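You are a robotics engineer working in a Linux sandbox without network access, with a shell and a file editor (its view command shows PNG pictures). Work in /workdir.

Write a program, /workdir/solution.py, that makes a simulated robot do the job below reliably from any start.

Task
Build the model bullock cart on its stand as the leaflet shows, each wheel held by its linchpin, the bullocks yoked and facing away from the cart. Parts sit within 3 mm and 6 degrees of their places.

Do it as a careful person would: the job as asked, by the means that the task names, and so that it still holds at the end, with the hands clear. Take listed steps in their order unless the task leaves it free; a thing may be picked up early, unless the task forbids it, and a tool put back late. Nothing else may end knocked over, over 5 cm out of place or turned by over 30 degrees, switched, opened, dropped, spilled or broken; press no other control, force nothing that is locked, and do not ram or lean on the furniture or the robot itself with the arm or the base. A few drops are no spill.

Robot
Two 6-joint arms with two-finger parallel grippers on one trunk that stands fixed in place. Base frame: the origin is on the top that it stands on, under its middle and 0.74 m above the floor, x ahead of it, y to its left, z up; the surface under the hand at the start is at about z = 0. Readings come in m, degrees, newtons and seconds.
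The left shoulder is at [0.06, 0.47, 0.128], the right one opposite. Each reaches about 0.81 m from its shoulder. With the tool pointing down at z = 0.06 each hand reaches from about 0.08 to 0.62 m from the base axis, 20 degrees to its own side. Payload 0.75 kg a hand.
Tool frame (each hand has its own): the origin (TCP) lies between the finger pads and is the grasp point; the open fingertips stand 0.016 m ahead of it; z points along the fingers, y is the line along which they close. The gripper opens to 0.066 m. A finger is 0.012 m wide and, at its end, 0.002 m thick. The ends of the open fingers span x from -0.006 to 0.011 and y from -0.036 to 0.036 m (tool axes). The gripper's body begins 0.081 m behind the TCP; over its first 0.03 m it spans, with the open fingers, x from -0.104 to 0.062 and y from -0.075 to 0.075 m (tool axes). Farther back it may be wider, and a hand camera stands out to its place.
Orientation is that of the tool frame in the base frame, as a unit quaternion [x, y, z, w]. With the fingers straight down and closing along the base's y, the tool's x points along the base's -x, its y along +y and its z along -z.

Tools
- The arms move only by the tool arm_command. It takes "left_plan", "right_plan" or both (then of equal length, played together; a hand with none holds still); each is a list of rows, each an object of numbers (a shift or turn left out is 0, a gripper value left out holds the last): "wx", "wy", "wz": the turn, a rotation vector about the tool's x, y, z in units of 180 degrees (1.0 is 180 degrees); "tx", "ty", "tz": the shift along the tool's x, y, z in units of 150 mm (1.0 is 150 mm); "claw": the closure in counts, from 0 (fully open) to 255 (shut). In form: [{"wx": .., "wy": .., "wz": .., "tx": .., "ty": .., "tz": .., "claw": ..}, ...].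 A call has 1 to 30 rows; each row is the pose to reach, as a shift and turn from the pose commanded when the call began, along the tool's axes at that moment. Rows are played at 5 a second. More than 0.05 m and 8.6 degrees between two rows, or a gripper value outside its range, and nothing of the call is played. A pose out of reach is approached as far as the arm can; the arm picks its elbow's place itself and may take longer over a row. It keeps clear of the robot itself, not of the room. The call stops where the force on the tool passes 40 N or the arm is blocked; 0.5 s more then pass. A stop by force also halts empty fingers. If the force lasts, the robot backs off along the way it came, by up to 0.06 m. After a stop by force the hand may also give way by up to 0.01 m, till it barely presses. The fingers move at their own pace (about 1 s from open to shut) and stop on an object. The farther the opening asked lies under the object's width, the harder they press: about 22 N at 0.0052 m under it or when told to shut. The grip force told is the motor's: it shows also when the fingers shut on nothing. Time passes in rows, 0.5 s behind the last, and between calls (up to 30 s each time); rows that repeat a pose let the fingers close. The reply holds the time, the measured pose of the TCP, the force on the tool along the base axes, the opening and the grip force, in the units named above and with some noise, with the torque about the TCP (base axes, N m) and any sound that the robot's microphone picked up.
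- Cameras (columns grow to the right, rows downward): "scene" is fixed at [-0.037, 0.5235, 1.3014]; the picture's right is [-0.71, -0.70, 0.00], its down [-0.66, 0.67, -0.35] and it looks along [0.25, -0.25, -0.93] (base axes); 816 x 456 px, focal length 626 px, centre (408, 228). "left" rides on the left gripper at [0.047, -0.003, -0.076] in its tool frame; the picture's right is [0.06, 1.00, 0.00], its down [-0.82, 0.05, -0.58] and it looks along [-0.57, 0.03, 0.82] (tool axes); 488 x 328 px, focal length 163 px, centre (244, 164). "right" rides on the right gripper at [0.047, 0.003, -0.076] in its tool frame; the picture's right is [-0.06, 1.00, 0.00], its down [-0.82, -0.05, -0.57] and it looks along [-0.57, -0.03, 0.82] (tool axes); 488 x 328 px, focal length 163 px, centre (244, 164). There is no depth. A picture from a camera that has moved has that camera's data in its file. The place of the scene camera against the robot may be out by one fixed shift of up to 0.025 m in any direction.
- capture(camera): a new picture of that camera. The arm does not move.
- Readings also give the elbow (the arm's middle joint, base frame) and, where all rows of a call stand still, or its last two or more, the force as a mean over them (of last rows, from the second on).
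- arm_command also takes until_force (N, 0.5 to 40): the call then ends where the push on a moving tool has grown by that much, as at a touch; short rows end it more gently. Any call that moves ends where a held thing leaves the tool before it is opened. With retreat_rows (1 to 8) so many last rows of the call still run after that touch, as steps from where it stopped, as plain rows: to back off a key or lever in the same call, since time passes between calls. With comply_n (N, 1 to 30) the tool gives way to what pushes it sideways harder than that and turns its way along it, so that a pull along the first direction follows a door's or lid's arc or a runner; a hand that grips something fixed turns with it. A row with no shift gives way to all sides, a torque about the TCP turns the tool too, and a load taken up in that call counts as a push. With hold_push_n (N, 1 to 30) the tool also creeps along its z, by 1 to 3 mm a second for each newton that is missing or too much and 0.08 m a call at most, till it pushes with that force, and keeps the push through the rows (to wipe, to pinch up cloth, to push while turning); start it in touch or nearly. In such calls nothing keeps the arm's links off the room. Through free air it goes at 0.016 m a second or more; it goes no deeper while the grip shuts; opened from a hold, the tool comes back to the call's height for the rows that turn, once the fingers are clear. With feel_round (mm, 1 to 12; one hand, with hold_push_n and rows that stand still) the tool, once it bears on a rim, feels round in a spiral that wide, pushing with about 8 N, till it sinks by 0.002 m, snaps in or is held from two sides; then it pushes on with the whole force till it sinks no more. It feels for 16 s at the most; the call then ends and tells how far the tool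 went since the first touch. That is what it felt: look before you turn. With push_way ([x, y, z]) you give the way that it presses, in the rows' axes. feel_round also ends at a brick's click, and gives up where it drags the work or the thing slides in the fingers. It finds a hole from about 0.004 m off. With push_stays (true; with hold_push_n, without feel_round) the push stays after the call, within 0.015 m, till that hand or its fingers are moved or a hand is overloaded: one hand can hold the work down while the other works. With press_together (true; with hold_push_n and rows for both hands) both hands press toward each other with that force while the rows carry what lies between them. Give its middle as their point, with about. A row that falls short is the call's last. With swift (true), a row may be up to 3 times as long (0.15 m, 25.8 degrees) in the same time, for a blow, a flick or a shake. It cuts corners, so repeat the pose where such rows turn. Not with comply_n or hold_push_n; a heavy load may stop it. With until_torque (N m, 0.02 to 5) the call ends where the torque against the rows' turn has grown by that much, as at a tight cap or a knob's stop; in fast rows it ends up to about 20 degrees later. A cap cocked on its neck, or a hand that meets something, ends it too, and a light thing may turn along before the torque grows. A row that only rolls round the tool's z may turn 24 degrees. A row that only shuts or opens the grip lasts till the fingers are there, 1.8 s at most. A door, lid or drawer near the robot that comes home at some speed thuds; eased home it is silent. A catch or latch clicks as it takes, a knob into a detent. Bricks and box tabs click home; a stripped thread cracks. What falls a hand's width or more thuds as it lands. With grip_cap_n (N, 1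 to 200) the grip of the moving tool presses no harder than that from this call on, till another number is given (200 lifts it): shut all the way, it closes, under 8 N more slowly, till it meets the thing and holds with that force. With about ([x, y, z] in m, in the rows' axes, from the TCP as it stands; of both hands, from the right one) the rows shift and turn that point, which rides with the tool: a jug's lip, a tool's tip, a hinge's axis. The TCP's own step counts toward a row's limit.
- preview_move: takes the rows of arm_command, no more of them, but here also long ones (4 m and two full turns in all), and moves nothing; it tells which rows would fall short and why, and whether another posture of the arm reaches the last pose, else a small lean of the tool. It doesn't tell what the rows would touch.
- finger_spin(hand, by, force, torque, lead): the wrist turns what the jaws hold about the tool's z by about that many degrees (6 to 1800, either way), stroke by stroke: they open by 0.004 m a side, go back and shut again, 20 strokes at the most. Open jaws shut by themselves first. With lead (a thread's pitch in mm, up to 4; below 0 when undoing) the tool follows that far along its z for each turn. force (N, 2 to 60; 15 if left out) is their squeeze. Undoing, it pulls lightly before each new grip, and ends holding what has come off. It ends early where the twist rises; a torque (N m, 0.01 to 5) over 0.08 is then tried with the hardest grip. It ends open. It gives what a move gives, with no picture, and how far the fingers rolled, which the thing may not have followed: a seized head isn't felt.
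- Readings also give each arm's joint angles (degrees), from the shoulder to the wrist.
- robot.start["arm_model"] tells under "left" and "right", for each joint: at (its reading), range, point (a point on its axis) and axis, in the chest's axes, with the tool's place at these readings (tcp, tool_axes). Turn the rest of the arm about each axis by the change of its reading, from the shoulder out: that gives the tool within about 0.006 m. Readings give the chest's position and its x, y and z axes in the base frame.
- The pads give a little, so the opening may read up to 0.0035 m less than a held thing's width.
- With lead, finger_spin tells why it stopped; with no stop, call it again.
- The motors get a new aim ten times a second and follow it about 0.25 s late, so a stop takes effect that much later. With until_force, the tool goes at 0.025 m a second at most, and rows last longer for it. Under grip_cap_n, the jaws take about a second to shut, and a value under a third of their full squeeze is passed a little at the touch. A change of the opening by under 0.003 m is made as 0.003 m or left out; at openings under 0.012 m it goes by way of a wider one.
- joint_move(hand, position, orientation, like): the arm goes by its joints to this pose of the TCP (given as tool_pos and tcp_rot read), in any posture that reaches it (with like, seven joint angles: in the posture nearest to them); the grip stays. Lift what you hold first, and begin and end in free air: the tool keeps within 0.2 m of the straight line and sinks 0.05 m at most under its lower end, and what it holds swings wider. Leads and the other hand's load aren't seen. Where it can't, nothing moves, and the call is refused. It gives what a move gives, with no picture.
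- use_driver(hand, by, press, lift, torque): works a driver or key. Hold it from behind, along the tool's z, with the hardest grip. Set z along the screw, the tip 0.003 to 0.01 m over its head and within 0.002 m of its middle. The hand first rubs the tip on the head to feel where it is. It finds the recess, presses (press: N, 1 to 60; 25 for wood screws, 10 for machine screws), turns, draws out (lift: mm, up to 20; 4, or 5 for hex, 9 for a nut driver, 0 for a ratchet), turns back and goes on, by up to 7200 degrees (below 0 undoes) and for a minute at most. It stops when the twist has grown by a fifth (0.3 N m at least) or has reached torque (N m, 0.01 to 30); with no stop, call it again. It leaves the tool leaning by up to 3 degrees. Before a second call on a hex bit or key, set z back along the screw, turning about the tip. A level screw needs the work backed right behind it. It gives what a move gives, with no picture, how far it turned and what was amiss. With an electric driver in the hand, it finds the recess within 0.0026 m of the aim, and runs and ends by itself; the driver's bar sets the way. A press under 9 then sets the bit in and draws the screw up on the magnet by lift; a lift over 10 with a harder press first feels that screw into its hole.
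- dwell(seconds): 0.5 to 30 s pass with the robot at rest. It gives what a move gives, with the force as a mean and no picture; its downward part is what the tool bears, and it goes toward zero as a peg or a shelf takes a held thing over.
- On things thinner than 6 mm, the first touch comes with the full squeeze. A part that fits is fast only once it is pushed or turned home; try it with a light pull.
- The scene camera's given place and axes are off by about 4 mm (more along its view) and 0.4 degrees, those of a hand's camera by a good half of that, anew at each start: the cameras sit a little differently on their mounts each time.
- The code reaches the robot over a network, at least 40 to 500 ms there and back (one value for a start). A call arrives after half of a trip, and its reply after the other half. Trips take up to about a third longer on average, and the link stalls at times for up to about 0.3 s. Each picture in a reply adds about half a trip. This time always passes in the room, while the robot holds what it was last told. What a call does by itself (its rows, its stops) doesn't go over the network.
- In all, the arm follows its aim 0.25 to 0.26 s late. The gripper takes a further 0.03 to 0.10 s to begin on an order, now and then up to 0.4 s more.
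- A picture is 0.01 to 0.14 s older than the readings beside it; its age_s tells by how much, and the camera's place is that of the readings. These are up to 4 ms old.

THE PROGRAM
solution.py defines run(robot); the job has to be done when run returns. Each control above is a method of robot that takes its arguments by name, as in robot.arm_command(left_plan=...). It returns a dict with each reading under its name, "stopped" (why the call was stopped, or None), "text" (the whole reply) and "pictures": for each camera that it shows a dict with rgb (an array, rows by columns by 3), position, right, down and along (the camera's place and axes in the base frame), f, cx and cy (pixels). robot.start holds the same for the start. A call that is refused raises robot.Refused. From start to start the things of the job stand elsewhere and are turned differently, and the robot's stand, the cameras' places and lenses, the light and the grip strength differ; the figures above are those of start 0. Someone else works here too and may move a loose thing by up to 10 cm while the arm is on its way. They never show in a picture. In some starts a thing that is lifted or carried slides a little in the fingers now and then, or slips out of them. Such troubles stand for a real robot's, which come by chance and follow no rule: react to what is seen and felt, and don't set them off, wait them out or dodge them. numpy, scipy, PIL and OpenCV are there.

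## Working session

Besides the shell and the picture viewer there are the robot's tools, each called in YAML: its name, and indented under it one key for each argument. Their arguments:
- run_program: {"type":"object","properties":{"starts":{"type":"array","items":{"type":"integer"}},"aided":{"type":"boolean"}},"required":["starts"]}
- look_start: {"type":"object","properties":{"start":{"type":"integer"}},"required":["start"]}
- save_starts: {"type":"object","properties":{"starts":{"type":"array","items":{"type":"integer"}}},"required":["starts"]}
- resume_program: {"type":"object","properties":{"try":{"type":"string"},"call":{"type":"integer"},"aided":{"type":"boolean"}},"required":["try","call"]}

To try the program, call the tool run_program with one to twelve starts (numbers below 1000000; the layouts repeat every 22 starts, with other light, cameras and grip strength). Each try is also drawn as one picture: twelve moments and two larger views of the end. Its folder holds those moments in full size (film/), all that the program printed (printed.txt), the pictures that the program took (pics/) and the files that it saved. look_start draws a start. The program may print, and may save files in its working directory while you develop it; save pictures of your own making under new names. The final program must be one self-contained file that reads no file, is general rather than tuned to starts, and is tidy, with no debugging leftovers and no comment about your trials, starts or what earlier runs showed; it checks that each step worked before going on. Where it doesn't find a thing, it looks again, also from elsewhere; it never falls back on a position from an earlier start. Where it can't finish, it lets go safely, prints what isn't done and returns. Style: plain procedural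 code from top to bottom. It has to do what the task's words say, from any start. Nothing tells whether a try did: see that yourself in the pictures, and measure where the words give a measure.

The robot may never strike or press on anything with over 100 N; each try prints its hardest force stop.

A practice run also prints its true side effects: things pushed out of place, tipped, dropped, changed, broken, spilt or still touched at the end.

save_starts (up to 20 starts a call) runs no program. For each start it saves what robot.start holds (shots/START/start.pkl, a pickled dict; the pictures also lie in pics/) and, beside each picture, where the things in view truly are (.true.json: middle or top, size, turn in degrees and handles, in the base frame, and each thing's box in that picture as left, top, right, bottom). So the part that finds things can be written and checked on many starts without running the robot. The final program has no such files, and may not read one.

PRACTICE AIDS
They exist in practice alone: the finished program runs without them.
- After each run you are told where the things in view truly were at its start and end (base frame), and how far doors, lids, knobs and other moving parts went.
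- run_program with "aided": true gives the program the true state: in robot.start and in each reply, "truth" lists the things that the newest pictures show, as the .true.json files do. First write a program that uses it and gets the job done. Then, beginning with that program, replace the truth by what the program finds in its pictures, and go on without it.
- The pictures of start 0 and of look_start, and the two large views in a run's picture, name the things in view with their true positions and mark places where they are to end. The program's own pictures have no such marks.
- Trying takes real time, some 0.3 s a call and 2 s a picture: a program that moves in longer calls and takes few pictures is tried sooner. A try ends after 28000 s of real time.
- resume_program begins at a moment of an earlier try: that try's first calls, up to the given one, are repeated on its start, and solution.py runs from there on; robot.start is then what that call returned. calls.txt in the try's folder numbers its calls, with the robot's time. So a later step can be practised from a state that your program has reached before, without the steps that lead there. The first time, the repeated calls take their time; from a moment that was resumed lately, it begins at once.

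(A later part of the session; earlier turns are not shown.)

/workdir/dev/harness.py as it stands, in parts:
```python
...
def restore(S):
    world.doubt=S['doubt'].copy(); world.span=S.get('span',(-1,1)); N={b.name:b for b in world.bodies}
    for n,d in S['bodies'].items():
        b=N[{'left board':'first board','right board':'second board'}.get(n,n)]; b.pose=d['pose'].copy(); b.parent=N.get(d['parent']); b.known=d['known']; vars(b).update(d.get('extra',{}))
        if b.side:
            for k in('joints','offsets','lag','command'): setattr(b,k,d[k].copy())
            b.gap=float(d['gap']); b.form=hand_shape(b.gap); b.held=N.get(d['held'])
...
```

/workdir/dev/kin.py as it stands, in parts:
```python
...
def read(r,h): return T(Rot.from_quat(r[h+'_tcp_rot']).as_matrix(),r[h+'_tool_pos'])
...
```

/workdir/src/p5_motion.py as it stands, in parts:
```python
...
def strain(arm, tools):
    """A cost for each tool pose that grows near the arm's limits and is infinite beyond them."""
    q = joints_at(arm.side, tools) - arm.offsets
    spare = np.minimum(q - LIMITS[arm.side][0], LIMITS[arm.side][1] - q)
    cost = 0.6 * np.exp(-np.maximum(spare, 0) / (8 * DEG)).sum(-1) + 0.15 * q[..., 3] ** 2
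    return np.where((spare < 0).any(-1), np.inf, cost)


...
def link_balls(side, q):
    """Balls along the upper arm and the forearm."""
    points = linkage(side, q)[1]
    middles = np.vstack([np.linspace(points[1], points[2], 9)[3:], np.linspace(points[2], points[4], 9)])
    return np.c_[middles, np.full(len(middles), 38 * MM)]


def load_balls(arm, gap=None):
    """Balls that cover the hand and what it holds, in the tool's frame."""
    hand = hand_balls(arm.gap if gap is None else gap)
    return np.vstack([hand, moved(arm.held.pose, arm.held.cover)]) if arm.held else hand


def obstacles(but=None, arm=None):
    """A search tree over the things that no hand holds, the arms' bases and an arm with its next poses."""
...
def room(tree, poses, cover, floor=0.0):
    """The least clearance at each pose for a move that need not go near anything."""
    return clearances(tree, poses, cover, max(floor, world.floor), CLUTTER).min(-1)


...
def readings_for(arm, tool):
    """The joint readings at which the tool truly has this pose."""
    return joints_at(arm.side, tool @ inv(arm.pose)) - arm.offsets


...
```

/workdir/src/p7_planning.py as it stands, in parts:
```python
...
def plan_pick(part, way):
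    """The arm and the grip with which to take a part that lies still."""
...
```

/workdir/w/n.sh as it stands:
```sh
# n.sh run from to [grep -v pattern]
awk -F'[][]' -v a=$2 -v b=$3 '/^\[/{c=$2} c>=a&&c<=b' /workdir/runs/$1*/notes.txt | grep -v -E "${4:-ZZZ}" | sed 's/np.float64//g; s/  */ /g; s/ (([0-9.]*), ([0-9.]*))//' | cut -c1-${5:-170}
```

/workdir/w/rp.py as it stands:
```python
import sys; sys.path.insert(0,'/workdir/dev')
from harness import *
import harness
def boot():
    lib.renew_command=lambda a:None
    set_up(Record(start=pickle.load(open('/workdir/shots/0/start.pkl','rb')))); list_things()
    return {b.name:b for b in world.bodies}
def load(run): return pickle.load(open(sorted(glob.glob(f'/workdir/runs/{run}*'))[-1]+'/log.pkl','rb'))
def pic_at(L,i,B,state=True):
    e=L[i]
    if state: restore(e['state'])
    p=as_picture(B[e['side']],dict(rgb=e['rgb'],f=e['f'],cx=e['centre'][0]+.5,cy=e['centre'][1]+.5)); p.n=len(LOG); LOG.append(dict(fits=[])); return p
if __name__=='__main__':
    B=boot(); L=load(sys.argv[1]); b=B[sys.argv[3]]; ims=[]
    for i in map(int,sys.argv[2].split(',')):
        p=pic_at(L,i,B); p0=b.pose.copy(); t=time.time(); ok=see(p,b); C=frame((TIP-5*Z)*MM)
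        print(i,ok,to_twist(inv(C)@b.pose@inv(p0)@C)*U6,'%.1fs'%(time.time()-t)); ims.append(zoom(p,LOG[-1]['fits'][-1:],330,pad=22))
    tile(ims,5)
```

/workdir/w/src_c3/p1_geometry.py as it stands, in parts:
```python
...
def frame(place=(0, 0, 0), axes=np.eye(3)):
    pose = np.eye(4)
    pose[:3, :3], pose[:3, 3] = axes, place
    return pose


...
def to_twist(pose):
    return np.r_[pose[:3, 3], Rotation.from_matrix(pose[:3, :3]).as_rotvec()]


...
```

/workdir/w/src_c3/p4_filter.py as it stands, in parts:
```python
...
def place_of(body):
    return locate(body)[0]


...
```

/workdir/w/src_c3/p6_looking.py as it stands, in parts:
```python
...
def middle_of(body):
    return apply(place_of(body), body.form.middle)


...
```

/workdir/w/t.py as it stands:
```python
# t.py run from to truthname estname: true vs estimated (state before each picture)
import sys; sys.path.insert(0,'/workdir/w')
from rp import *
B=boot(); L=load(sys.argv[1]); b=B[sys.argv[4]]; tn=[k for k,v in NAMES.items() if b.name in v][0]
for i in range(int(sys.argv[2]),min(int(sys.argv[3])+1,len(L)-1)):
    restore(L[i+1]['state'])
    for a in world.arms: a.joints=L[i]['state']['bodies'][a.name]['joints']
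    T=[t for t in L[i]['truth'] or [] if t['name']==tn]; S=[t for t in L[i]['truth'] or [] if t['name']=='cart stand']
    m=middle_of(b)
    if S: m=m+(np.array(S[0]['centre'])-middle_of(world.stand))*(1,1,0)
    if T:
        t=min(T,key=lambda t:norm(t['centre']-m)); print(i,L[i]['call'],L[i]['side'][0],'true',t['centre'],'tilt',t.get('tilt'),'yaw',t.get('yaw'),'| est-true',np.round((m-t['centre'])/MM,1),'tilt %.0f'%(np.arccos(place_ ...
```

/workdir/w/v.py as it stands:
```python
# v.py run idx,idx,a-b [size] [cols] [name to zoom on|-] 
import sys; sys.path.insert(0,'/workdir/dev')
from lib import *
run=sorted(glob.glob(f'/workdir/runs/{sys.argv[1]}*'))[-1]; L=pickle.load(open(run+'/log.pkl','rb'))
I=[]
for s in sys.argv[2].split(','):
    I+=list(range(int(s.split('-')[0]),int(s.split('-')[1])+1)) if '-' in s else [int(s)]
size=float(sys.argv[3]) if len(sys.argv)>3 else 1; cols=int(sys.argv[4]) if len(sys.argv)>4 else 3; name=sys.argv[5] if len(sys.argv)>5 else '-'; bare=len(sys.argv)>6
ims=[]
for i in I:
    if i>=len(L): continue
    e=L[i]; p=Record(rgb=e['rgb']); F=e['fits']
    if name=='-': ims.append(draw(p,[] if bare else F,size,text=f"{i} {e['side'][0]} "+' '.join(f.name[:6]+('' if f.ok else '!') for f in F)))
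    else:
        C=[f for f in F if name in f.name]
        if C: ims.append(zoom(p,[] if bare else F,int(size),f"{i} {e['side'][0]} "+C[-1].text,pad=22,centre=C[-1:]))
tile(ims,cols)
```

View /workdir/w/a.png

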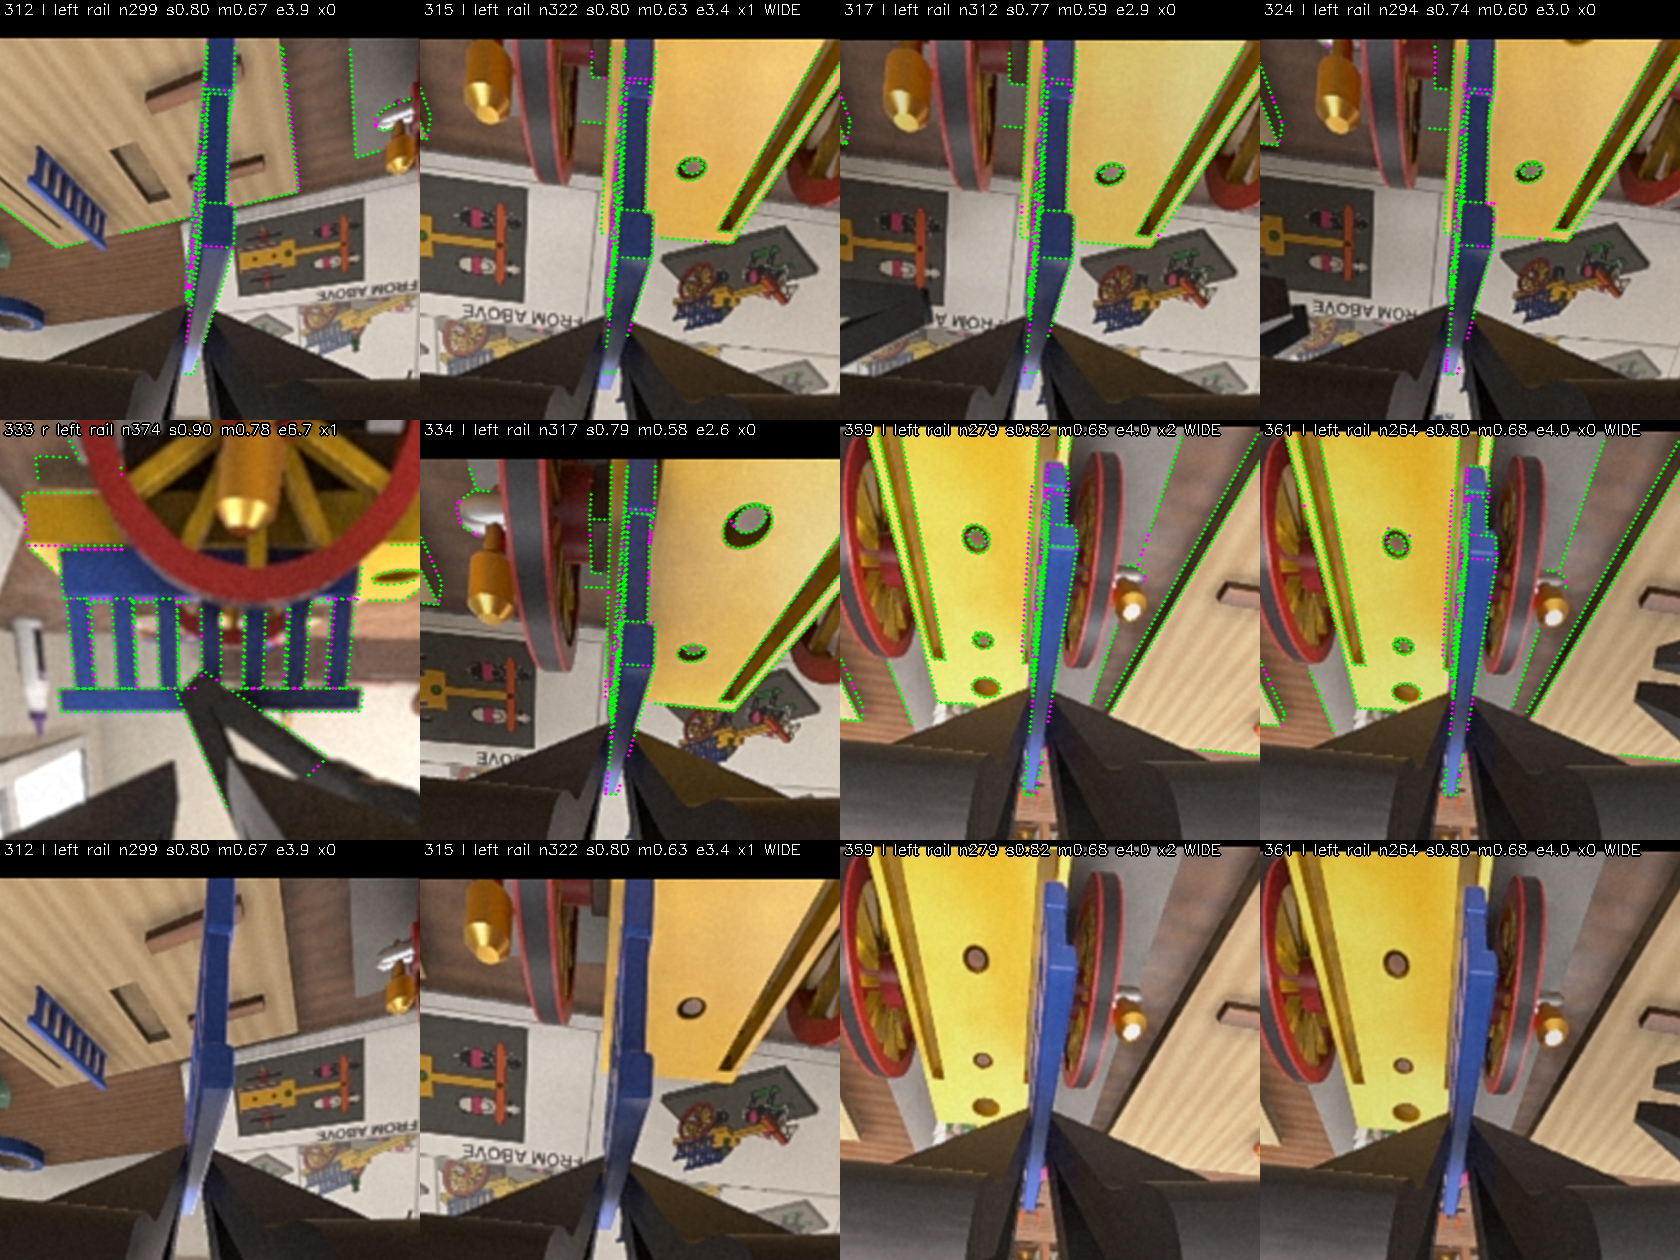

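```bash
cd /workdir; export OMP_NUM_THREADS=1; sh w/n.sh 022_start4 1005 1075 "settle|CHECK|identify" 150 | head -75
```

```text
[1008] pic353 l right rail n112 s0.95 m0.91 e4.9 x0 
[1009] pic354 r right rail n318 s0.88 m0.76 e5.4 x2 
[1009] released True [0.22 0.4 0.49] 0.34
[1009] views left doll 45 45 18.23
[1013] pic355 l doll n98 s0.95 m0.79 e3.3 x2 
[1014] plan doll left 2 rank 0 75 0.28 0.94 0 [-0.27 0.02 -0.96]
[1017] pic356 l second board n115 s0.51 m0.37 e-0.7 x2 REJECT
[1017] pic356 l doll n49 s0.90 m0.84 e2.6 x0 
[1019] pic357 l second board n116 s0.62 m0.38 e-0.6 x4 REJECT
[1019] pic357 l doll n41 s0.67 m0.70 e1.8 x0 
[1023] pic358 l doll n65 s0.83 m0.79 e2.9 x0 WIDE 
[1023] at grip [-0.4 -0.15 -0.1 -0.05 1.67 -0.28]
[1024] gap 12.70 14.00
[1026] pic359 l second board n92 s0.65 m0.38 e-0.7 x1 REJECT
[1026] pic359 l doll n56 s0.78 m0.70 e1.8 x0 WIDE 
[1026] lifted [-0.98 -0.17 1.52 -1.01 1.76 1.31] 12.70
[1026] seat left 0.70 [ 0.28 -0.04 -0.96]
[1029] pic360 l first board n73 s0.33 m0.26 e-2.1 x0 REJECT
[1029] pic360 l doll n60 s0.80 m0.72 e2.0 x0 
[1029] views right doll 45 45 14.62
[1031] pic361 r doll n58 s0.90 m0.70 e1.8 x0 
[1031] shown 1 0.35
[1035] pic362 l first board n75 s0.40 m0.30 e-1.5 x0 REJECT
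[1035] pic362 l doll n60 s0.80 m0.64 e1.4 x0 
[1035] views right doll 45 45 9.23 (0.12, 0.2)
[1037] pic363 r doll n54 s0.87 m0.63 e1.2 x0 
[1038] pic364 l stand n151 s0.92 m0.74 e3.6 x0 WIDE 
[1038] pic364 l second board n80 s0.47 m0.44 e-0.1 x2 REJECT
[1038] pic364 l doll n64 s0.83 m0.63 e1.2 x0 
[1038] aim 1.94 doubt 0.26 0.30 [31.46 2.06 0.99]
[1041] pic365 r doll n48 s0.92 m0.58 e0.6 x0 
[1042] pic366 l first board n71 s0.43 m0.33 e-1.3 x0 REJECT
[1042] pic366 l second board n98 s0.49 m0.49 e0.5 x1 REJECT
[1042] pic366 l doll n50 s0.74 m0.66 e1.5 x1 WIDE 
[1042] aim 1.97 doubt 1.61 1.62 [17.14 0.76 1.46]
[1042] the doll has shifted in the fingers
[1042] seat left 1.02 [ 0.3 -0.03 -0.95]
[1046] pic367 l first board n88 s0.42 m0.31 e-1.5 x1 REJECT
[1046] pic367 l doll n65 s0.86 m0.72 e2.0 x1 
[1046] views right doll 45 45 13.39
[1048] pic368 r doll n73 s0.99 m0.74 e2.3 x0 
[1048] shown 1 0.30
[1052] pic369 l first board n66 s0.28 m0.22 e-2.6 x0 REJECT
[1052] pic369 l doll n62 s0.82 m0.63 e1.3 x0 
[1052] views right doll 40 40 8.90 (0.12, 0.2)
[1054] pic370 r doll n59 s0.97 m0.66 e1.4 x0 
[1055] pic371 l doll n54 s0.70 m0.57 e0.8 x0 
[1055] aim 2.35 doubt 0.24 0.26 [31.82 0.89 0.65]
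[1057] pic372 r doll n52 s0.93 m0.55 e0.5 x0 
[1058] pic373 l doll n53 s0.77 m0.64 e1.3 x1 WIDE 
[1058] aim 0.58 doubt 1.67 1.68 [16.4 0.78 1.7 ]
[1058] the doll has shifted in the fingers
[1058] seat left 0.91 [ 0.28 -0.09 -0.96]
[1062] pic374 l first board n94 s0.41 m0.28 e-2.0 x0 REJECT
[1062] pic374 l doll n57 s0.78 m0.71 e1.8 x1 
[1062] views right doll 45 45 14.35
[1064] pic375 r doll n53 s0.80 m0.71 e1.8 x1 
[1064] shown 1 0.37
[1068] pic376 l first board n84 s0.46 m0.35 e-1.0 x0 REJECT
[1068] pic376 l second board n93 s0.45 m0.44 e-0.0 x0 REJECT
[1068] pic376 l doll n51 s0.78 m0.69 e1.7 x1 WIDE 
[1068] views right doll 45 45 12.01 (0.12, 0.2)
[1070] pic377 r doll n56 s0.83 m0.57 e0.8 x1 
[1071] pic378 l second board n98 s0.48 m0.44 e-0.0 x1 REJECT
[1071] pic378 l doll n51 s0.76 m0.63 e1.2 x0 
[1071] aim 1.70 doubt 0.31 0.32 [31.57 2.02 1.3 ]
[1073] pic379 r doll n56 s0.91 m0.57 e0.7 x0 WIDE 
[1074] pic380 l doll n58 s0.83 m0.66 e1.4 x0 WIDE 
[1074] aim 0.42 doubt 1.59 1.60 [15.33 0.99 1.34]
[1074] the doll has shifted in the fingers
```

```bash
cd /workdir; sh w/n.sh 022_start4 215 450 "CHECK|identify|views|pic" 260 | grep -E -B3 "stopped near|in the way|!!" | head -90
```

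```text
[228] plan right linchpin left 11 rank 0 86 2.99 5.96 2 [-0.34 0.24 -0.91]
[232] settle 0 0.69 [-0.01 0.13 -0.08 0.13 -0.03 0.04] [ 1. 1. 1. 1. -1. -1.]
[234] settle 0 5.88 [ 0.22 -0.91 -0.34 0.35 0.73 0.72] [ 1. 1. 1. 1. -1. -1.]
[235] !! arm_command stopped in row 13 (left hand): the force on the tool passed its limit at 45 N (the readings are from after the stop); the commanded pose is now the measured one t: 483.9 left joints allow a turn about the tool's z of: [110.0, -230.0] stops
[237] the left arm was stopped near its goal
--
[292] settle 1 4.79 [-0.4 0.21 0.16 -0.4 -0. 0.44] [-1. 1. -1. 1. -1. -1.]
[293] settle 2 2.60 [-0.26 -0.04 0.25 0.01 -0.13 0.05] [-1. 1. -1. 1. -1. -1.]
[294] settle 3 4.40 [ 0.44 -0.17 -0.2 0.14 0.19 0.02] [-1. 1. -1. 0. -1. -1.]
[295] something is in the way of the left hand
--
[366] settle 4 1.42 [ 0.1 -0.43 0.07 -0.14 -0.13 0.3 ] [ 1. 1. 1. 1. -1. -1.]
[368] settle 0 2.91 [-0.1 -0.38 -0.18 -0.12 0.04 0.38] [ 0. 1. 1. 1. -1. -1.]
[369] settle 1 1.90 [ 0.08 -0.36 -0.09 -0.05 0.25 0.29] [ 1. 1. 1. 1. -1. -1.]
[370] !! arm_command stopped in row 14 (left hand): the force on the tool passed its limit at 40 N (the readings are from after the stop); the commanded pose is now the measured one t: 788.7 left joints allow a turn about the tool's z of: [40.0, -300.0] stops 
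[372] the left arm was stopped near its goal
--
[386] settle 0 1.37 [-0.2 -0.31 0.05 0.27 0.05 0. ] [ 0. 1. 1. 1. -1. -1.]
[387] settle 1 1.42 [-0.03 -0.31 -0.06 -0.28 0.1 0.29] [ 1. 1. 1. 1. -1. -1.]
[388] settle 2 1.31 [-0.01 -0.19 -0.23 -0.41 0.38 0.48] [ 0. 1. 1. 1. -1. -1.]
[389] !! arm_command stopped in row 14 (left hand): the force on the tool passed its limit at 40 N (the readings are from after the stop); the commanded pose is now the measured one t: 839.9 left joints allow a turn about the tool's z of: [30.0, -320.0] stops 
[391] the left arm was stopped near its goal
--
[400] settle 0 2.45 [-0.24 -0.53 0.29 0.52 0.61 -0.9 ] [ 1. 1. 1. 1. 1. -1.]
[401] settle 1 2.54 [ 0.1 -0.65 -0.14 -0.63 -0.12 0.88] [ 1. 1. 1. 1. 1. -1.]
[402] settle 2 4.14 [ 0.6 0.02 -0.24 1.53 0.12 -1.49] [ 1. 1. 1. 1. 1. -1.]
[403] something is in the way of the left hand
--
[419] settle 1 1.99 [-0.33 -0.22 -0.05 0.33 0.08 -0.45] [ 1. 1. 1. 1. -1. -1.]
[420] settle 2 1.21 [-0.03 -0.17 -0.06 0.2 0.35 -0.11] [ 1. 1. 1. 1. -1. -1.]
[421] settle 3 1.63 [ 0. -0.31 0.02 -0.06 -0.2 0.16] [ 0. 1. 1. 1. -1. -1.]
[422] !! arm_command stopped in row 14 (left hand): the force on the tool passed its limit at 40 N (the readings are from after the stop); the commanded pose is now the measured one t: 929.5 left joints allow a turn about the tool's z of: [30.0, -310.0] stops 
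[424] the left arm was stopped near its goal
--
[440] settle 2 1.51 [-0.12 -0.15 -0.25 -0.1 0.4 0.03] [ 0. 1. 1. 1. -1. -1.]
[441] settle 3 1.32 [-0.13 -0.31 0.01 0.15 0.1 -0.38] [ 1. 1. 1. 1. -1. -1.]
[442] settle 4 2.59 [ 0.06 -0.11 -0.13 0.15 -0.32 0.07] [ 1. 1. 1. 1. -1. -1.]
[444] !! arm_command stopped in row 14 (left hand): the force on the tool passed its limit at 40 N (the readings are from after the stop); the commanded pose is now the measured one t: 986.2 left joints allow a turn about the tool's z of: [30.0, -320.0] stops 
[446] the left arm was stopped near its goal
```

```bash
cd /workdir; export OMP_NUM_THREADS=1; sh w/n.sh 022_start4 215 500 "CHECK|identify|views|settle" 130 | head -130 | grep -v "^\[[0-9]*\] pic.* [lr] \(first\|second\)" | awk 'NR<=95'; python3 w/v.py 022_start4 88-94,126-136 1 4
```

```text
[215] pic89 l left linchpin n20 s1.00 m0.89 e1.4 x0 
[216] pic90 r left linchpin n42 s0.70 m0.53 e0.2 x2 
[216] entered [2.1 0.33 0.68] hand [-1.62 -0.15 -1.47 0.38 0.66 0.13]
[218] pic91 l left linchpin n14 s0.93 m0.84 e0.9 x0 REJECT
[219] pic92 r left linchpin n44 s0.73 m0.58 e0.6 x0 
[219] entered [3.2 0.92 0.97] hand [-2.6 -0.05 -1.72 0.39 -0.92 -0.04]
[223] pic93 r left linchpin n57 s0.76 m0.57 e0.9 x1 WIDE 
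[224] pic94 l left linchpin n22 s0.85 m0.76 e1.1 x1 
[224] released True [-1.34 1.79 7.32] 0.56
[228] pic95 l right linchpin n63 s0.77 m0.57 e0.9 x2 
[228] plan right linchpin left 11 rank 0 86 2.99 5.96 2 [-0.34 0.24 -0.91]
[231] pic96 l right linchpin n60 s0.78 m0.71 e1.9 x3 WIDE 
[233] pic97 l right linchpin n71 s0.64 m0.58 e1.1 x0 
[235] !! arm_command stopped in row 13 (left hand): the force on the tool passed its limit at 45 N (the readings are from after th
[237] the left arm was stopped near its goal
[239] pic98 l right linchpin n58 s0.53 m0.54 e0.8 x1 
[239] plan right linchpin left 18 rank 0 52 1.72 9.66 2 [-0.01 0.02 -1. ]
[242] pic99 l right linchpin n56 s0.59 m0.57 e1.0 x1 
[244] pic100 l right linchpin n58 s0.56 m0.58 e1.2 x1 
[246] pic101 l right linchpin n92 s0.84 m0.76 e3.1 x0 
[246] at grip [-0.14 0.52 -0.57 0.39 0.33 0.14]
[247] gap 4.60 5.50
[249] pic102 l right linchpin n81 s0.90 m0.78 e2.9 x2 
[249] lifted [-0.27 0.13 -0.24 -0.33 1.47 -0.7 ] 4.60
[249] held inf 8.05 24 19
[251] pic103 l right linchpin n74 s0.85 m0.61 e1.4 x1 
[253] pic104 r right linchpin n43 s0.79 m0.66 e1.2 x0 
[256] pic105 r right linchpin n51 s0.89 m0.78 e2.2 x2 
[260] pic106 r right linchpin n53 s0.96 m0.81 e2.4 x0 
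[266] pic107 r right linchpin n51 s0.84 m0.75 e2.1 x1 
[268] pic108 r right linchpin n55 s0.90 m0.81 e2.6 x0 WIDE 
[268] at grip [ 0.13 0.21 -0.18 -0.09 0.02 1.12]
[269] gap 35.90 37.00
[272] pic109 l right linchpin n65 s0.84 m0.77 e2.4 x1 
[273] pic110 r right linchpin n97 s0.86 m0.76 e3.0 x1 
[273] passed [ 0.95 -0.33 -0.04 -1.37 0.36 1.43] 35.90
[273] held inf 4.58 5 2
[277] pic111 r right linchpin n94 s0.80 m0.62 e1.6 x1 
[279] pic112 l right linchpin n40 s0.78 m0.71 e1.5 x2 
[282] pic113 l right linchpin n45 s0.84 m0.66 e1.3 x0 WIDE 
[284] pic114 l right linchpin n42 s0.65 m0.63 e1.1 x3 
[290] pic115 l right linchpin n75 s0.93 m0.66 e1.7 x0 
[295] something is in the way of the left hand
[295] held inf 4.46 2 0
[299] pic116 r right linchpin n96 s0.83 m0.67 e2.2 x1 
[301] pic117 l right linchpin n36 s0.96 m0.78 e1.6 x0 
[304] pic118 l right linchpin not in view
[306] pic119 l right linchpin not in view
[309] pic120 l right linchpin not in view
[312] pic121 l right linchpin not in view
[317] pic122 l right linchpin not in view
[317] at grip [-1.44 0.2 1.41 -0.37 0.14 0.59]
[318] gap 10.80 11.50
[321] pic123 r right linchpin n49 s0.67 m0.59 e0.9 x0 
[322] pic124 l right linchpin n36 s0.90 m0.66 e0.9 x1 
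[322] passed [-0.69 -0.29 1.73 -0.96 -0.89 1.14] 10.50
[322] seat left 2.14 [-0.04 -0.24 -0.97]
[326] pic125 l stand n97 s1.00 m0.82 e2.9 x0 WIDE 
[326] pic125 l right linchpin n32 s0.86 m0.57 e0.3 x0 
[328] pic126 r right linchpin n43 s0.69 m0.50 e0.1 x0 
[328] shown 1 0.68
[331] pic127 r right linchpin n46 s0.64 m0.46 e-0.1 x0 REJECT
[332] pic128 l right linchpin n30 s0.94 m0.63 e0.6 x0 
[332] shown 1 4.09
[334] pic129 r right linchpin n54 s0.73 m0.55 e0.6 x0 
[334] shown 2 1.04
[336] pic130 r right linchpin n42 s0.74 m0.55 e0.5 x0 
[336] shown 3 0.68
[340] pic131 l right linchpin n38 s0.95 m0.73 e1.4 x3 WIDE 
[340] SLID right linchpin [-1.8 0.18 0.68 -0.5 -5.54 1.05] [-0.26 0.03 0.96]
[342] pic132 r right linchpin n28 s0.67 m0.48 e-0.2 x2 REJECT
[343] pic133 l right linchpin n40 s1.00 m0.76 e1.6 x1 
[343] aim 4.22 doubt 1.67 1.68 [34.08 2.45 6.67]
[343] the right linchpin has shifted in the fingers
[350] looking for right linchpin
[356] pic136 l right linchpin n102 s0.91 m0.80 e3.5 x4 
[356] plan right linchpin left 11 rank 0 166 2.63 5.59 2 [ 0.34 0.26 -0.91]
[359] pic137 l right linchpin n62 s0.94 m0.81 e2.6 x0 
[361] pic138 l right linchpin n78 s0.89 m0.80 e2.9 x0 
[367] pic139 l right linchpin n105 s0.90 m0.70 e2.6 x1 WIDE 
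[370] !! arm_command stopped in row 14 (left hand): the force on the tool passed its limit at 40 N (the readings are from after th
[372] the left arm was stopped near its goal
[374] pic140 l right linchpin n83 s0.77 m0.79 e3.3 x1 
[374] plan right linchpin left 11 rank 0 165 2.94 5.91 2 [ 0.25 0.27 -0.93]
[377] pic141 l right linchpin n74 s0.94 m0.78 e2.7 x1 
[379] pic142 l right linchpin n82 s0.92 m0.79 e2.9 x0 
[385] pic143 l right linchpin n103 s0.88 m0.70 e2.6 x1 
[389] !! arm_command stopped in row 14 (left hand): the force on the tool passed its limit at 40 N (the readings are from after th
[391] the left arm was stopped near its goal
[393] pic144 l right linchpin n88 s0.84 m0.78 e3.2 x0 
[393] plan right linchpin left 6 rank 0 168 3.46 5.61 2 [ 0.72 0.22 -0.66]
[397] pic145 l right linchpin n70 s0.93 m0.76 e2.4 x1 
[399] pic146 l right linchpin n62 s0.95 m0.76 e2.3 x1 
[403] something is in the way of the left hand
[405] pic147 l right linchpin n98 s0.88 m0.77 e3.2 x1 
```

```bash
cd /workdir; export OMP_NUM_THREADS=1; python3 w/v.py 022_start4 95-101,115,122,126,127,129,130,132,136-139,143,146,147 235 7 "right linchpin"; python3 w/t.py 022_start4 95 101 "right linchpin"; python3 w/t.py 022_start4 136 147 "right linchpin"
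```

```text
95 228 l true [0.292, 0.599, 0.006] tilt 90 yaw 34.0 | est-true [-2.5 -1.   1.4] tilt 90
96 231 l true [0.292, 0.599, 0.006] tilt 90 yaw 34.0 | est-true [-1.6 -0.2  0.4] tilt 91
97 233 l true [0.292, 0.599, 0.006] tilt 90 yaw 34.0 | est-true [-1.7 -0.2 -0.1] tilt 91
98 239 l true [0.292, 0.599, 0.006] tilt 90 yaw 34.0 | est-true [-0.8  0.7 -0.4] tilt 91
99 242 l true [0.292, 0.599, 0.006] tilt 90 yaw 34.0 | est-true [-1.   0.9  0.1] tilt 92
100 244 l true [0.292, 0.599, 0.006] tilt 90 yaw 34.0 | est-true [-1.   0.9 -0. ] tilt 92
101 246 l true [0.292, 0.599, 0.006] tilt 90 yaw 34.0 | est-true [-0.8  0.8  0.5] tilt 92
136 356 l true [0.36, 0.456, 0.02] tilt 90 yaw -87.0 | est-true [-0.8 -0.1  0.3] tilt 90
137 359 l true [0.36, 0.456, 0.02] tilt 90 yaw -87.0 | est-true [-0.7 -0.1 -0.2] tilt 90
138 361 l true [0.36, 0.456, 0.02] tilt 90 yaw -87.0 | est-true [-0.6 -0.  -0.4] tilt 90
139 367 l true [0.36, 0.455, 0.02] tilt 90 yaw -89.0 | est-true [-1.2  0.3 -1.4] tilt 90
140 374 l true [0.362, 0.455, 0.02] tilt 90 yaw -89.0 | est-true [-1.8 -0.1 -1.3] tilt 90
141 377 l true [0.362, 0.455, 0.02] tilt 90 yaw -89.0 | est-true [-1.5  0.2 -0.6] tilt 91
142 379 l true [0.362, 0.455, 0.02] tilt 90 yaw -89.0 | est-true [-1.5  0.2 -0.6] tilt 91
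143 385 l true [0.362, 0.455, 0.02] tilt 90 yaw -89.0 | est-true [-1.6  0.3 -0.6] tilt 91
144 393 l true [0.361, 0.455, 0.02] tilt 90 yaw -89.0 | est-true [-0.6  0.5 -0.7] tilt 91
145 397 l true [0.361, 0.455, 0.02] tilt 90 yaw -89.0 | est-true [-0.4  0.4 -0.6] tilt 91
146 399 l true [0.361, 0.455, 0.02] tilt 90 yaw -89.0 | est-true [-0.4  0.4 -0.4] tilt 91
147 405 l true [0.361, 0.455, 0.02] tilt 90 yaw -89.0 | est-true [-0.4  0.2 -1.1] tilt 90
```

View /workdir/w/a.png

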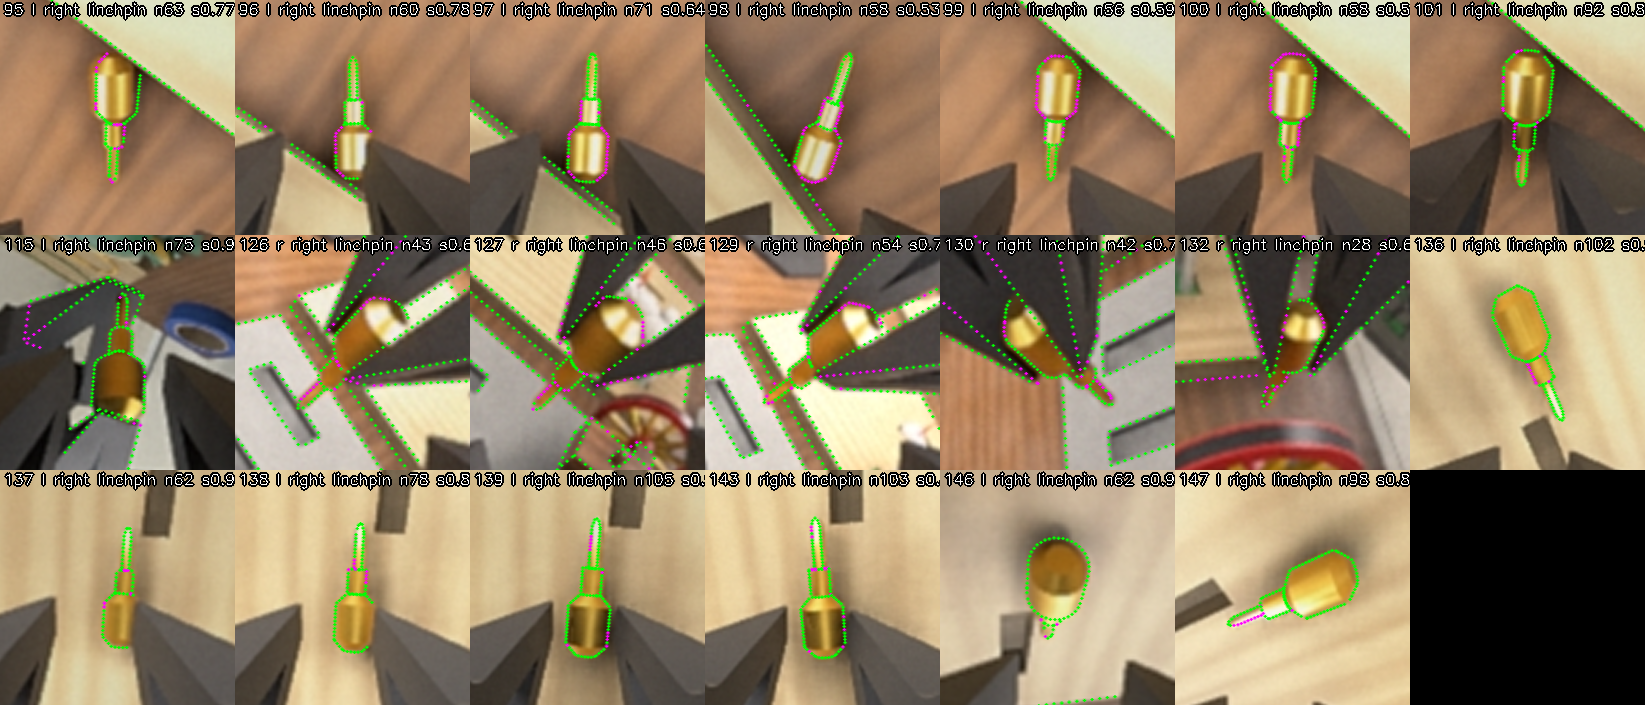

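```bash
cd /workdir; export OMP_NUM_THREADS=1; python3 - <<'E'
import sys; sys.path.insert(0,'w')
from rp import *
import re
for run in('022_start0','022_start4'):
    L=load(run); A=np.array([e['state']['bodies'][e['side']]['lag'] for e in L])/DEG
    A=A[abs(A).max((1,2))>.05]; print(run,len(A)); print(np.percentile(A.reshape(-1,6),[1,5,25,50,75,95,99],axis=0))
    T=open(f'runs/{run}/notes.txt').read()
    S=re.findall(r'settle (\d) ([\d.]+)',T); S=np.array(S,float)
    for k in range(8): print(k,(S[:,0]==k).sum(),np.percentile(S[S[:,0]==k,1],[25,50,75,90]))
    del L
E
sh w/n.sh 022_start0 1440 1510 "CHECK|identify|settle" 130 | head -70;  sh w/n.sh 022_start4 715 735 "CHECK|identify|settle" 130
```

```text
022_start0 170
[[-0.1  -0.55 -0.3  -0.73 -0.2  -0.28]
 [-0.05 -0.14 -0.15 -0.36 -0.16 -0.14]
 [-0.01 -0.04 -0.04 -0.06 -0.04 -0.  ]
 [ 0.02  0.    0.04 -0.01  0.01  0.01]
 [ 0.07  0.05  0.09  0.02  0.09  0.12]
 [ 0.12  0.14  0.2   0.12  0.25  0.4 ]
 [ 0.17  0.19  0.34  0.23  0.56  0.85]]
0 98 [0.52 0.77 1.15 1.59]
1 46 [0.78 0.98 1.45 2.48]
2 35 [0.54 0.91 1.46 2.19]
3 22 [0.59 0.85 1.15 1.75]
4 17 [0.66 1.03 1.17 1.52]
5 12 [0.34 0.61 1.41 1.59]
6 7 [0.44 0.58 0.81 1.02]
7 5 [0.48 0.55 0.81 1.04]
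022_start4 177
[[-0.22 -1.08 -0.41 -0.28 -0.29 -0.62]
 [-0.13 -0.54 -0.26 -0.16 -0.18 -0.36]
 [-0.03 -0.11 -0.09 -0.01 -0.04 -0.13]
 [ 0.   -0.03 -0.03  0.03  0.02 -0.  ]
 [ 0.04  0.03  0.04  0.1   0.13  0.01]
 [ 0.1   0.13  0.18  0.3   0.41  0.2 ]
 [ 0.16  0.24  0.35  0.42  1.11  0.35]]
0 116 [0.63 1.   1.43 2.38]
1 65 [0.73 1.29 1.83 2.64]
2 48 [0.84 1.23 1.79 2.81]
3 36 [0.92 1.32 1.65 2.51]
4 26 [0.87 1.23 1.85 2.44]
5 8 [0.72 1.03 1.44 1.82]
6 8 [0.43 0.92 1.33 1.45]
7 6 [0.62 1.   1.2  1.34]
[1441] pic551 r yoke n101 s0.93 m0.73 e2.4 x0 
[1442] pic552 l yoke n182 s0.98 m0.80 e5.0 x0 
[1442] entered [1.68 0.02 1.09] hand [-0.5 0.21 -1.59 0.86 0.41 -0.53]
[1446] pic553 l yoke n209 s0.98 m0.71 e3.7 x1 
[1447] pic554 r yoke n129 s0.96 m0.77 e3.3 x1 
[1447] released True [-0.07 0.22 0.91] 0.29
[1447] views left left wheel 36 36 28.31
[1451] views left right wheel 45 45 27.53
[1453] views left left linchpin 45 45 13.62
[1455] pic557 l first board n94 s0.57 m0.43 e-0.1 x6 REJECT
[1455] views left right linchpin 45 45 11.97
[1457] views left white bullock 45 45 32.94
[1459] pic559 l black bullock n151 s0.83 m0.71 e2.7 x0 WIDE 
[1459] views left black bullock 45 45 24.86
[1461] views left yoke 45 45 17.95
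[1463] pic561 l yoke n207 s0.95 m0.73 e3.9 x1 WIDE 
[1463] views left yoke 45 45 20.09
[1465] pic562 l first board n68 s0.37 m0.34 e-1.1 x0 REJECT
[1465] pic562 l yoke n195 s0.98 m0.71 e3.4 x0 WIDE 
[1465] review ['yoke']
[1465] views left yoke 45 45 21.85
[1467] pic563 l first board n68 s0.39 m0.34 e-1.1 x1 REJECT
[1467] pic563 l yoke n218 s0.98 m0.78 e4.6 x1 
[1467] views left yoke 45 45 18.28
[1469] pic564 l yoke n187 s0.98 m0.70 e3.2 x0 
[1469] inspected True [-0.28 0.15 0.75] 0.43
[1469] views left left wheel 20 20 27.43
[1471] pic565 l black bullock n66 s0.81 m0.66 e1.5 x1 WIDE 
[1471] views left right wheel 45 45 28.21
[1473] views left left linchpin 35 35 15.69
[1475] pic567 l first board n66 s0.41 m0.39 e-0.5 x4 REJECT
[1475] pic567 l right wheel n34 s0.92 m0.66 e0.9 x0 WIDE 
[1475] views left right linchpin 45 45 13.99
[1477] views left black bullock 45 45 28.79
[1479] pic569 l first board n77 s0.38 m0.32 e-1.4 x0 REJECT
[1479] pic569 l black bullock n198 s0.90 m0.73 e3.6 x2 WIDE 
[1479] views left left linchpin 45 45 14.91
[1481] pic570 l first board n62 s0.35 m0.33 e-1.2 x3 REJECT
[1481] views left black bullock 45 45 25.28
[1483] review ['left linchpin']
[1483] views left left linchpin 45 45 11.57
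[1485] pic572 l first board n82 s0.45 m0.38 e-0.7 x2 REJECT
[1485] pic572 l left linchpin n47 s0.84 m0.53 e0.3 x0 
[1485] views left left linchpin 45 45 10.55
[1487] pic573 l first board n117 s0.56 m0.41 e-0.2 x0 REJECT
[1487] pic573 l left linchpin n50 s0.92 m0.58 e0.6 x0 
[1487] inspected True [-0.41 1.84 2.91] 0.60
[1487] views left left linchpin 45 45 11.60
[1489] pic574 l first board n83 s0.38 m0.27 e-1.9 x0 REJECT
[1489] pic574 l left linchpin n56 s0.92 m0.65 e1.3 x0 
[1489] inspected True [-0.45 1.84 3.23] 0.59
[1489] views left left wheel 43 43 27.53
[1491] pic575 l first board n90 s0.43 m0.27 e-2.0 x0 REJECT
[1491] views left right wheel 30 30 28.99
[1493] views left left linchpin 45 45 12.62
[1495] views left right linchpin 45 45 14.37
[1497] views left white bullock 45 45 33.73
[1499] pic579 l black bullock n86 s0.88 m0.70 e2.1 x0 WIDE 
[1499] views left black bullock 45 45 27.22
[1501] views left left linchpin 45 45 12.49
[1503] pic581 l first board n113 s0.47 m0.32 e-1.3 x1 REJECT
[1503] views left right linchpin 45 45 11.59
[1505] review ['left linchpin', 'right linchpin']
[718] pic248 l white bullock n235 s0.93 m0.48 e0.9 x0 
[719] pic249 r white bullock n304 s0.88 m0.56 e2.5 x1 
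[719] released True [0.6 0.84 0.29] 0.22
[719] views right black bullock 45 45 22.87
[723] pic250 r black bullock n272 s0.83 m0.58 e2.4 x3 
[723] plan black bullock left 13 rank 0 46 1.18 2.53 0 [ 0.5 0.01 -0.87]
[726] no clear way for the left arm
[726] views right black bullock 45 45 22.36
[728] pic251 r black bullock n224 s0.75 m0.57 e1.8 x1 
[728] plan black bullock left 13 rank 0 46 1.34 2.69 0 [ 0.5 0.01 -0.87]
[731] no clear way for the left arm
[731] views right black bullock 45 45 21.45
[733] pic252 r black bullock n200 s0.83 m0.61 e2.3 x0 
[733] plan black bullock left 12 rank 0 46 1.17 2.98 0 [ 0.5 0.01 -0.87]
```

```bash
cd /workdir; export OMP_NUM_THREADS=1; python3 w/v.py 022_start4 356,360,366,369 1.6 2; python3 - <<'E'
import sys; sys.path.insert(0,'w')
from rp import *
for run in('022_start0','022_start4'):
    B=boot(); L=load(run)
    for i in (22,100,200,300,400,len(L)-1):
        restore(L[i]['state']); print(i,[ (np.round(middle_of(b)/MM,1),round(to_twist(place_of(b))[5]/DEG,2)) for b in world.landmarks], [np.round(a.offsets/DEG,1) for a in world.arms])
    print({t['name']+str(t['centre'][1]):t.get('tilt') for e in L[-12:] for t in e['truth'] if 'cart' in t['name'] or 'pin' in t['name']})
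    del L
restore(pickle.load(open('runs/022_start4/cp726.pkl','rb')))
lib.allowed=lambda *a:True
part=B['black bullock']; arm,grip=plan_pick(part,Z*.028); tool=frame(Z*.0364)@place_of(part)@grip.tool; tree=obstacles(arm=arm.other)
q=readings_for(arm,tool); print(q/DEG, room(tree,tool,load_balls(arm)), room(tree,frame(),link_balls(arm.side,q+arm.offsets)), room(tree,place_of(arm),load_balls(arm)),strain(arm,tool),place_of(arm.other)[:3,3],place_of(arm)[:3,3],arm.joints/DEG)
E
```

```text
22 [(array([327.3, 198.1,  39.3]), np.float64(-176.34)), (array([345.5, -40.8,   6.8]), np.float64(-1.64)), (array([346.7, 449.3,   6.7]), np.float64(-0.56))] [array([-2. ,  0.7, -0.7,  4.3,  0.1,  0.8]), array([-0.4, -0.2,  0.1,  0.9,  0.7,  0.9])]
100 [(array([327.9, 200. ,  40.1]), np.float64(-176.23)), (array([346.2, -39.3,   6.7]), np.float64(-1.6)), (array([346.5, 451. ,   6.5]), np.float64(-0.37))] [array([-1.8,  0.6, -0.6,  4.5,  0.1,  0.7]), array([-0.3, -0. , -0.3,  0.8,  0.8,  1. ])]
200 [(array([327.5, 200. ,  40.2]), np.float64(-176.21)), (array([346. , -39.2,   6.8]), np.float64(-1.61)), (array([346.5, 451.1,   6.4]), np.float64(-0.4))] [array([-1.8,  0.5, -0.5,  4.5,  0.1,  0.6]), array([-0.3, -0. , -0.3,  0.8,  0.8,  1. ])]
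300 [(array([327.6, 200. ,  40.3]), np.float64(-176.16)), (array([346. , -39.2,   6.9]), np.float64(-1.6)), (array([346.5, 451.2,   6.5]), np.float64(-0.37))] [array([-1.8,  0.5, -0.5,  4.5,  0.1,  0.6]), array([-0.3, -0. , -0.3,  0.8,  0.8,  1. ])]
400 [(array([327.6, 200.2,  40.4]), np.float64(-176.25)), (array([346.2, -39.3,   7. ]), np.float64(-1.59)), (array([346.5, 451.3,   6.6]), np.float64(-0.35))] [array([-1.8,  0.5, -0.5,  4.5,  0.1,  0.6]), array([-0.3, -0.1, -0.3,  0.8,  0.8,  0.9])]
582 [(array([327.4, 200.1,  40.5]), np.float64(-176.29)), (array([346. , -39.3,   7.1]), np.float64(-1.6)), (array([346.5, 451.3,   6.7]), np.float64(-0.35))] [array([-1.8,  0.5, -0.5,  4.5,  0.1,  0.6]), array([-0.3, -0.1, -0.3,  0.8,  0.8,  0.9])]
{'cart stand0.199': 0, 'cart wheel0.16': 90, 'brass linchpin0.263': 8, 'cart side rail0.226': 0, 'cart wheel0.248': 90, 'brass linchpin0.144': 8, 'cart side rail0.183': 0, 'cart bed0.2': 0, 'cart yoke0.192': 0, 'cart body board-0.038': 0, 'cart leaflet0.179': 0}
22 [(array([335.6, 190.3,  39.4]), np.float64(175.56)), (array([330.9, -62.6,   6.7]), np.float64(1.84)), (array([335.1, 450.1,   6.7]), np.float64(0.26))] [array([ 0.4, -0.1,  0.2, -0.8,  2.6, -1.3]), array([ 0.3, -0.2,  0.6,  0. ,  1. ,  2.5])]
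100 [(array([336.1, 189.6,  39.9]), np.float64(175.66)), (array([331.7, -63.3,   6.7]), np.float64(1.9)), (array([336. , 449.6,   6.6]), np.float64(0.33))] [array([ 0.4,  0.2, -0. , -0.8,  2.6, -1.3]), array([ 0.2, -0.2,  0.5,  0. ,  1. ,  2.4])]
200 [(array([336.1, 190. ,  40. ]), np.float64(175.5)), (array([331.6, -63.3,   6.7]), np.float64(1.85)), (array([336.1, 449.3,   6.4]), np.float64(0.39))] [array([ 0.4,  0.2, -0.1, -0.7,  2.7, -1.3]), array([ 0.2, -0.2,  0.5,  0.1,  1. ,  2.4])]
300 [(array([336.6, 190.2,  40.1]), np.float64(175.47)), (array([331.7, -63.2,   6.7]), np.float64(1.86)), (array([336. , 449.2,   6.4]), np.float64(0.43))] [array([ 0.4,  0.2, -0. , -0.7,  2.6, -1.3]), array([ 0.2, -0.2,  0.5,  0. ,  1.1,  2.5])]
400 [(array([336.3, 190.2,  40.2]), np.float64(175.6)), (array([331.7, -63.1,   6.7]), np.float64(1.86)), (array([336. , 449.3,   6.5]), np.float64(0.45))] [array([ 0.4,  0.2, -0. , -0.8,  2.7, -1.3]), array([ 0.2, -0.1,  0.4,  0. ,  1.1,  2.5])]
499 [(array([336.1, 190.2,  40.2]), np.float64(175.61)), (array([331.7, -63.2,   6.7]), np.float64(1.85)), (array([336.1, 449.2,   6.6]), np.float64(0.47))] [array([ 0.4,  0.2, -0.1, -0.7,  2.7, -1.3]), array([ 0.2, -0.1,  0.4,  0.1,  1.1,  2.5])]
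{'cart stand0.19': 0, 'cart wheel0.141': 90, 'brass linchpin0.243': 8, 'cart side rail0.206': 0, 'cart wheel0.229': 90, 'brass linchpin0.126': 8, 'cart side rail0.162': 0, 'cart bed0.19': 0, 'cart yoke-0.106': 0, 'cart wheel board0.449': 0, 'cart body board-0.059': 0, 'cart leaflet0.204': 0}
[0] plan black bullock left 13 rank 0 46 1.22 2.57 0 [ 0.5   0.01 -0.87]
[-63.93  54.17 -58.39  27.91  78.75 -65.1 ] 0.018270663639482175 0.017209421056293688 0.025 inf [ 0.27 -0.42  0.2 ] [0.27 0.42 0.2 ] [-14.29 -26.75  31.46   0.66  82.03 -12.41]
```

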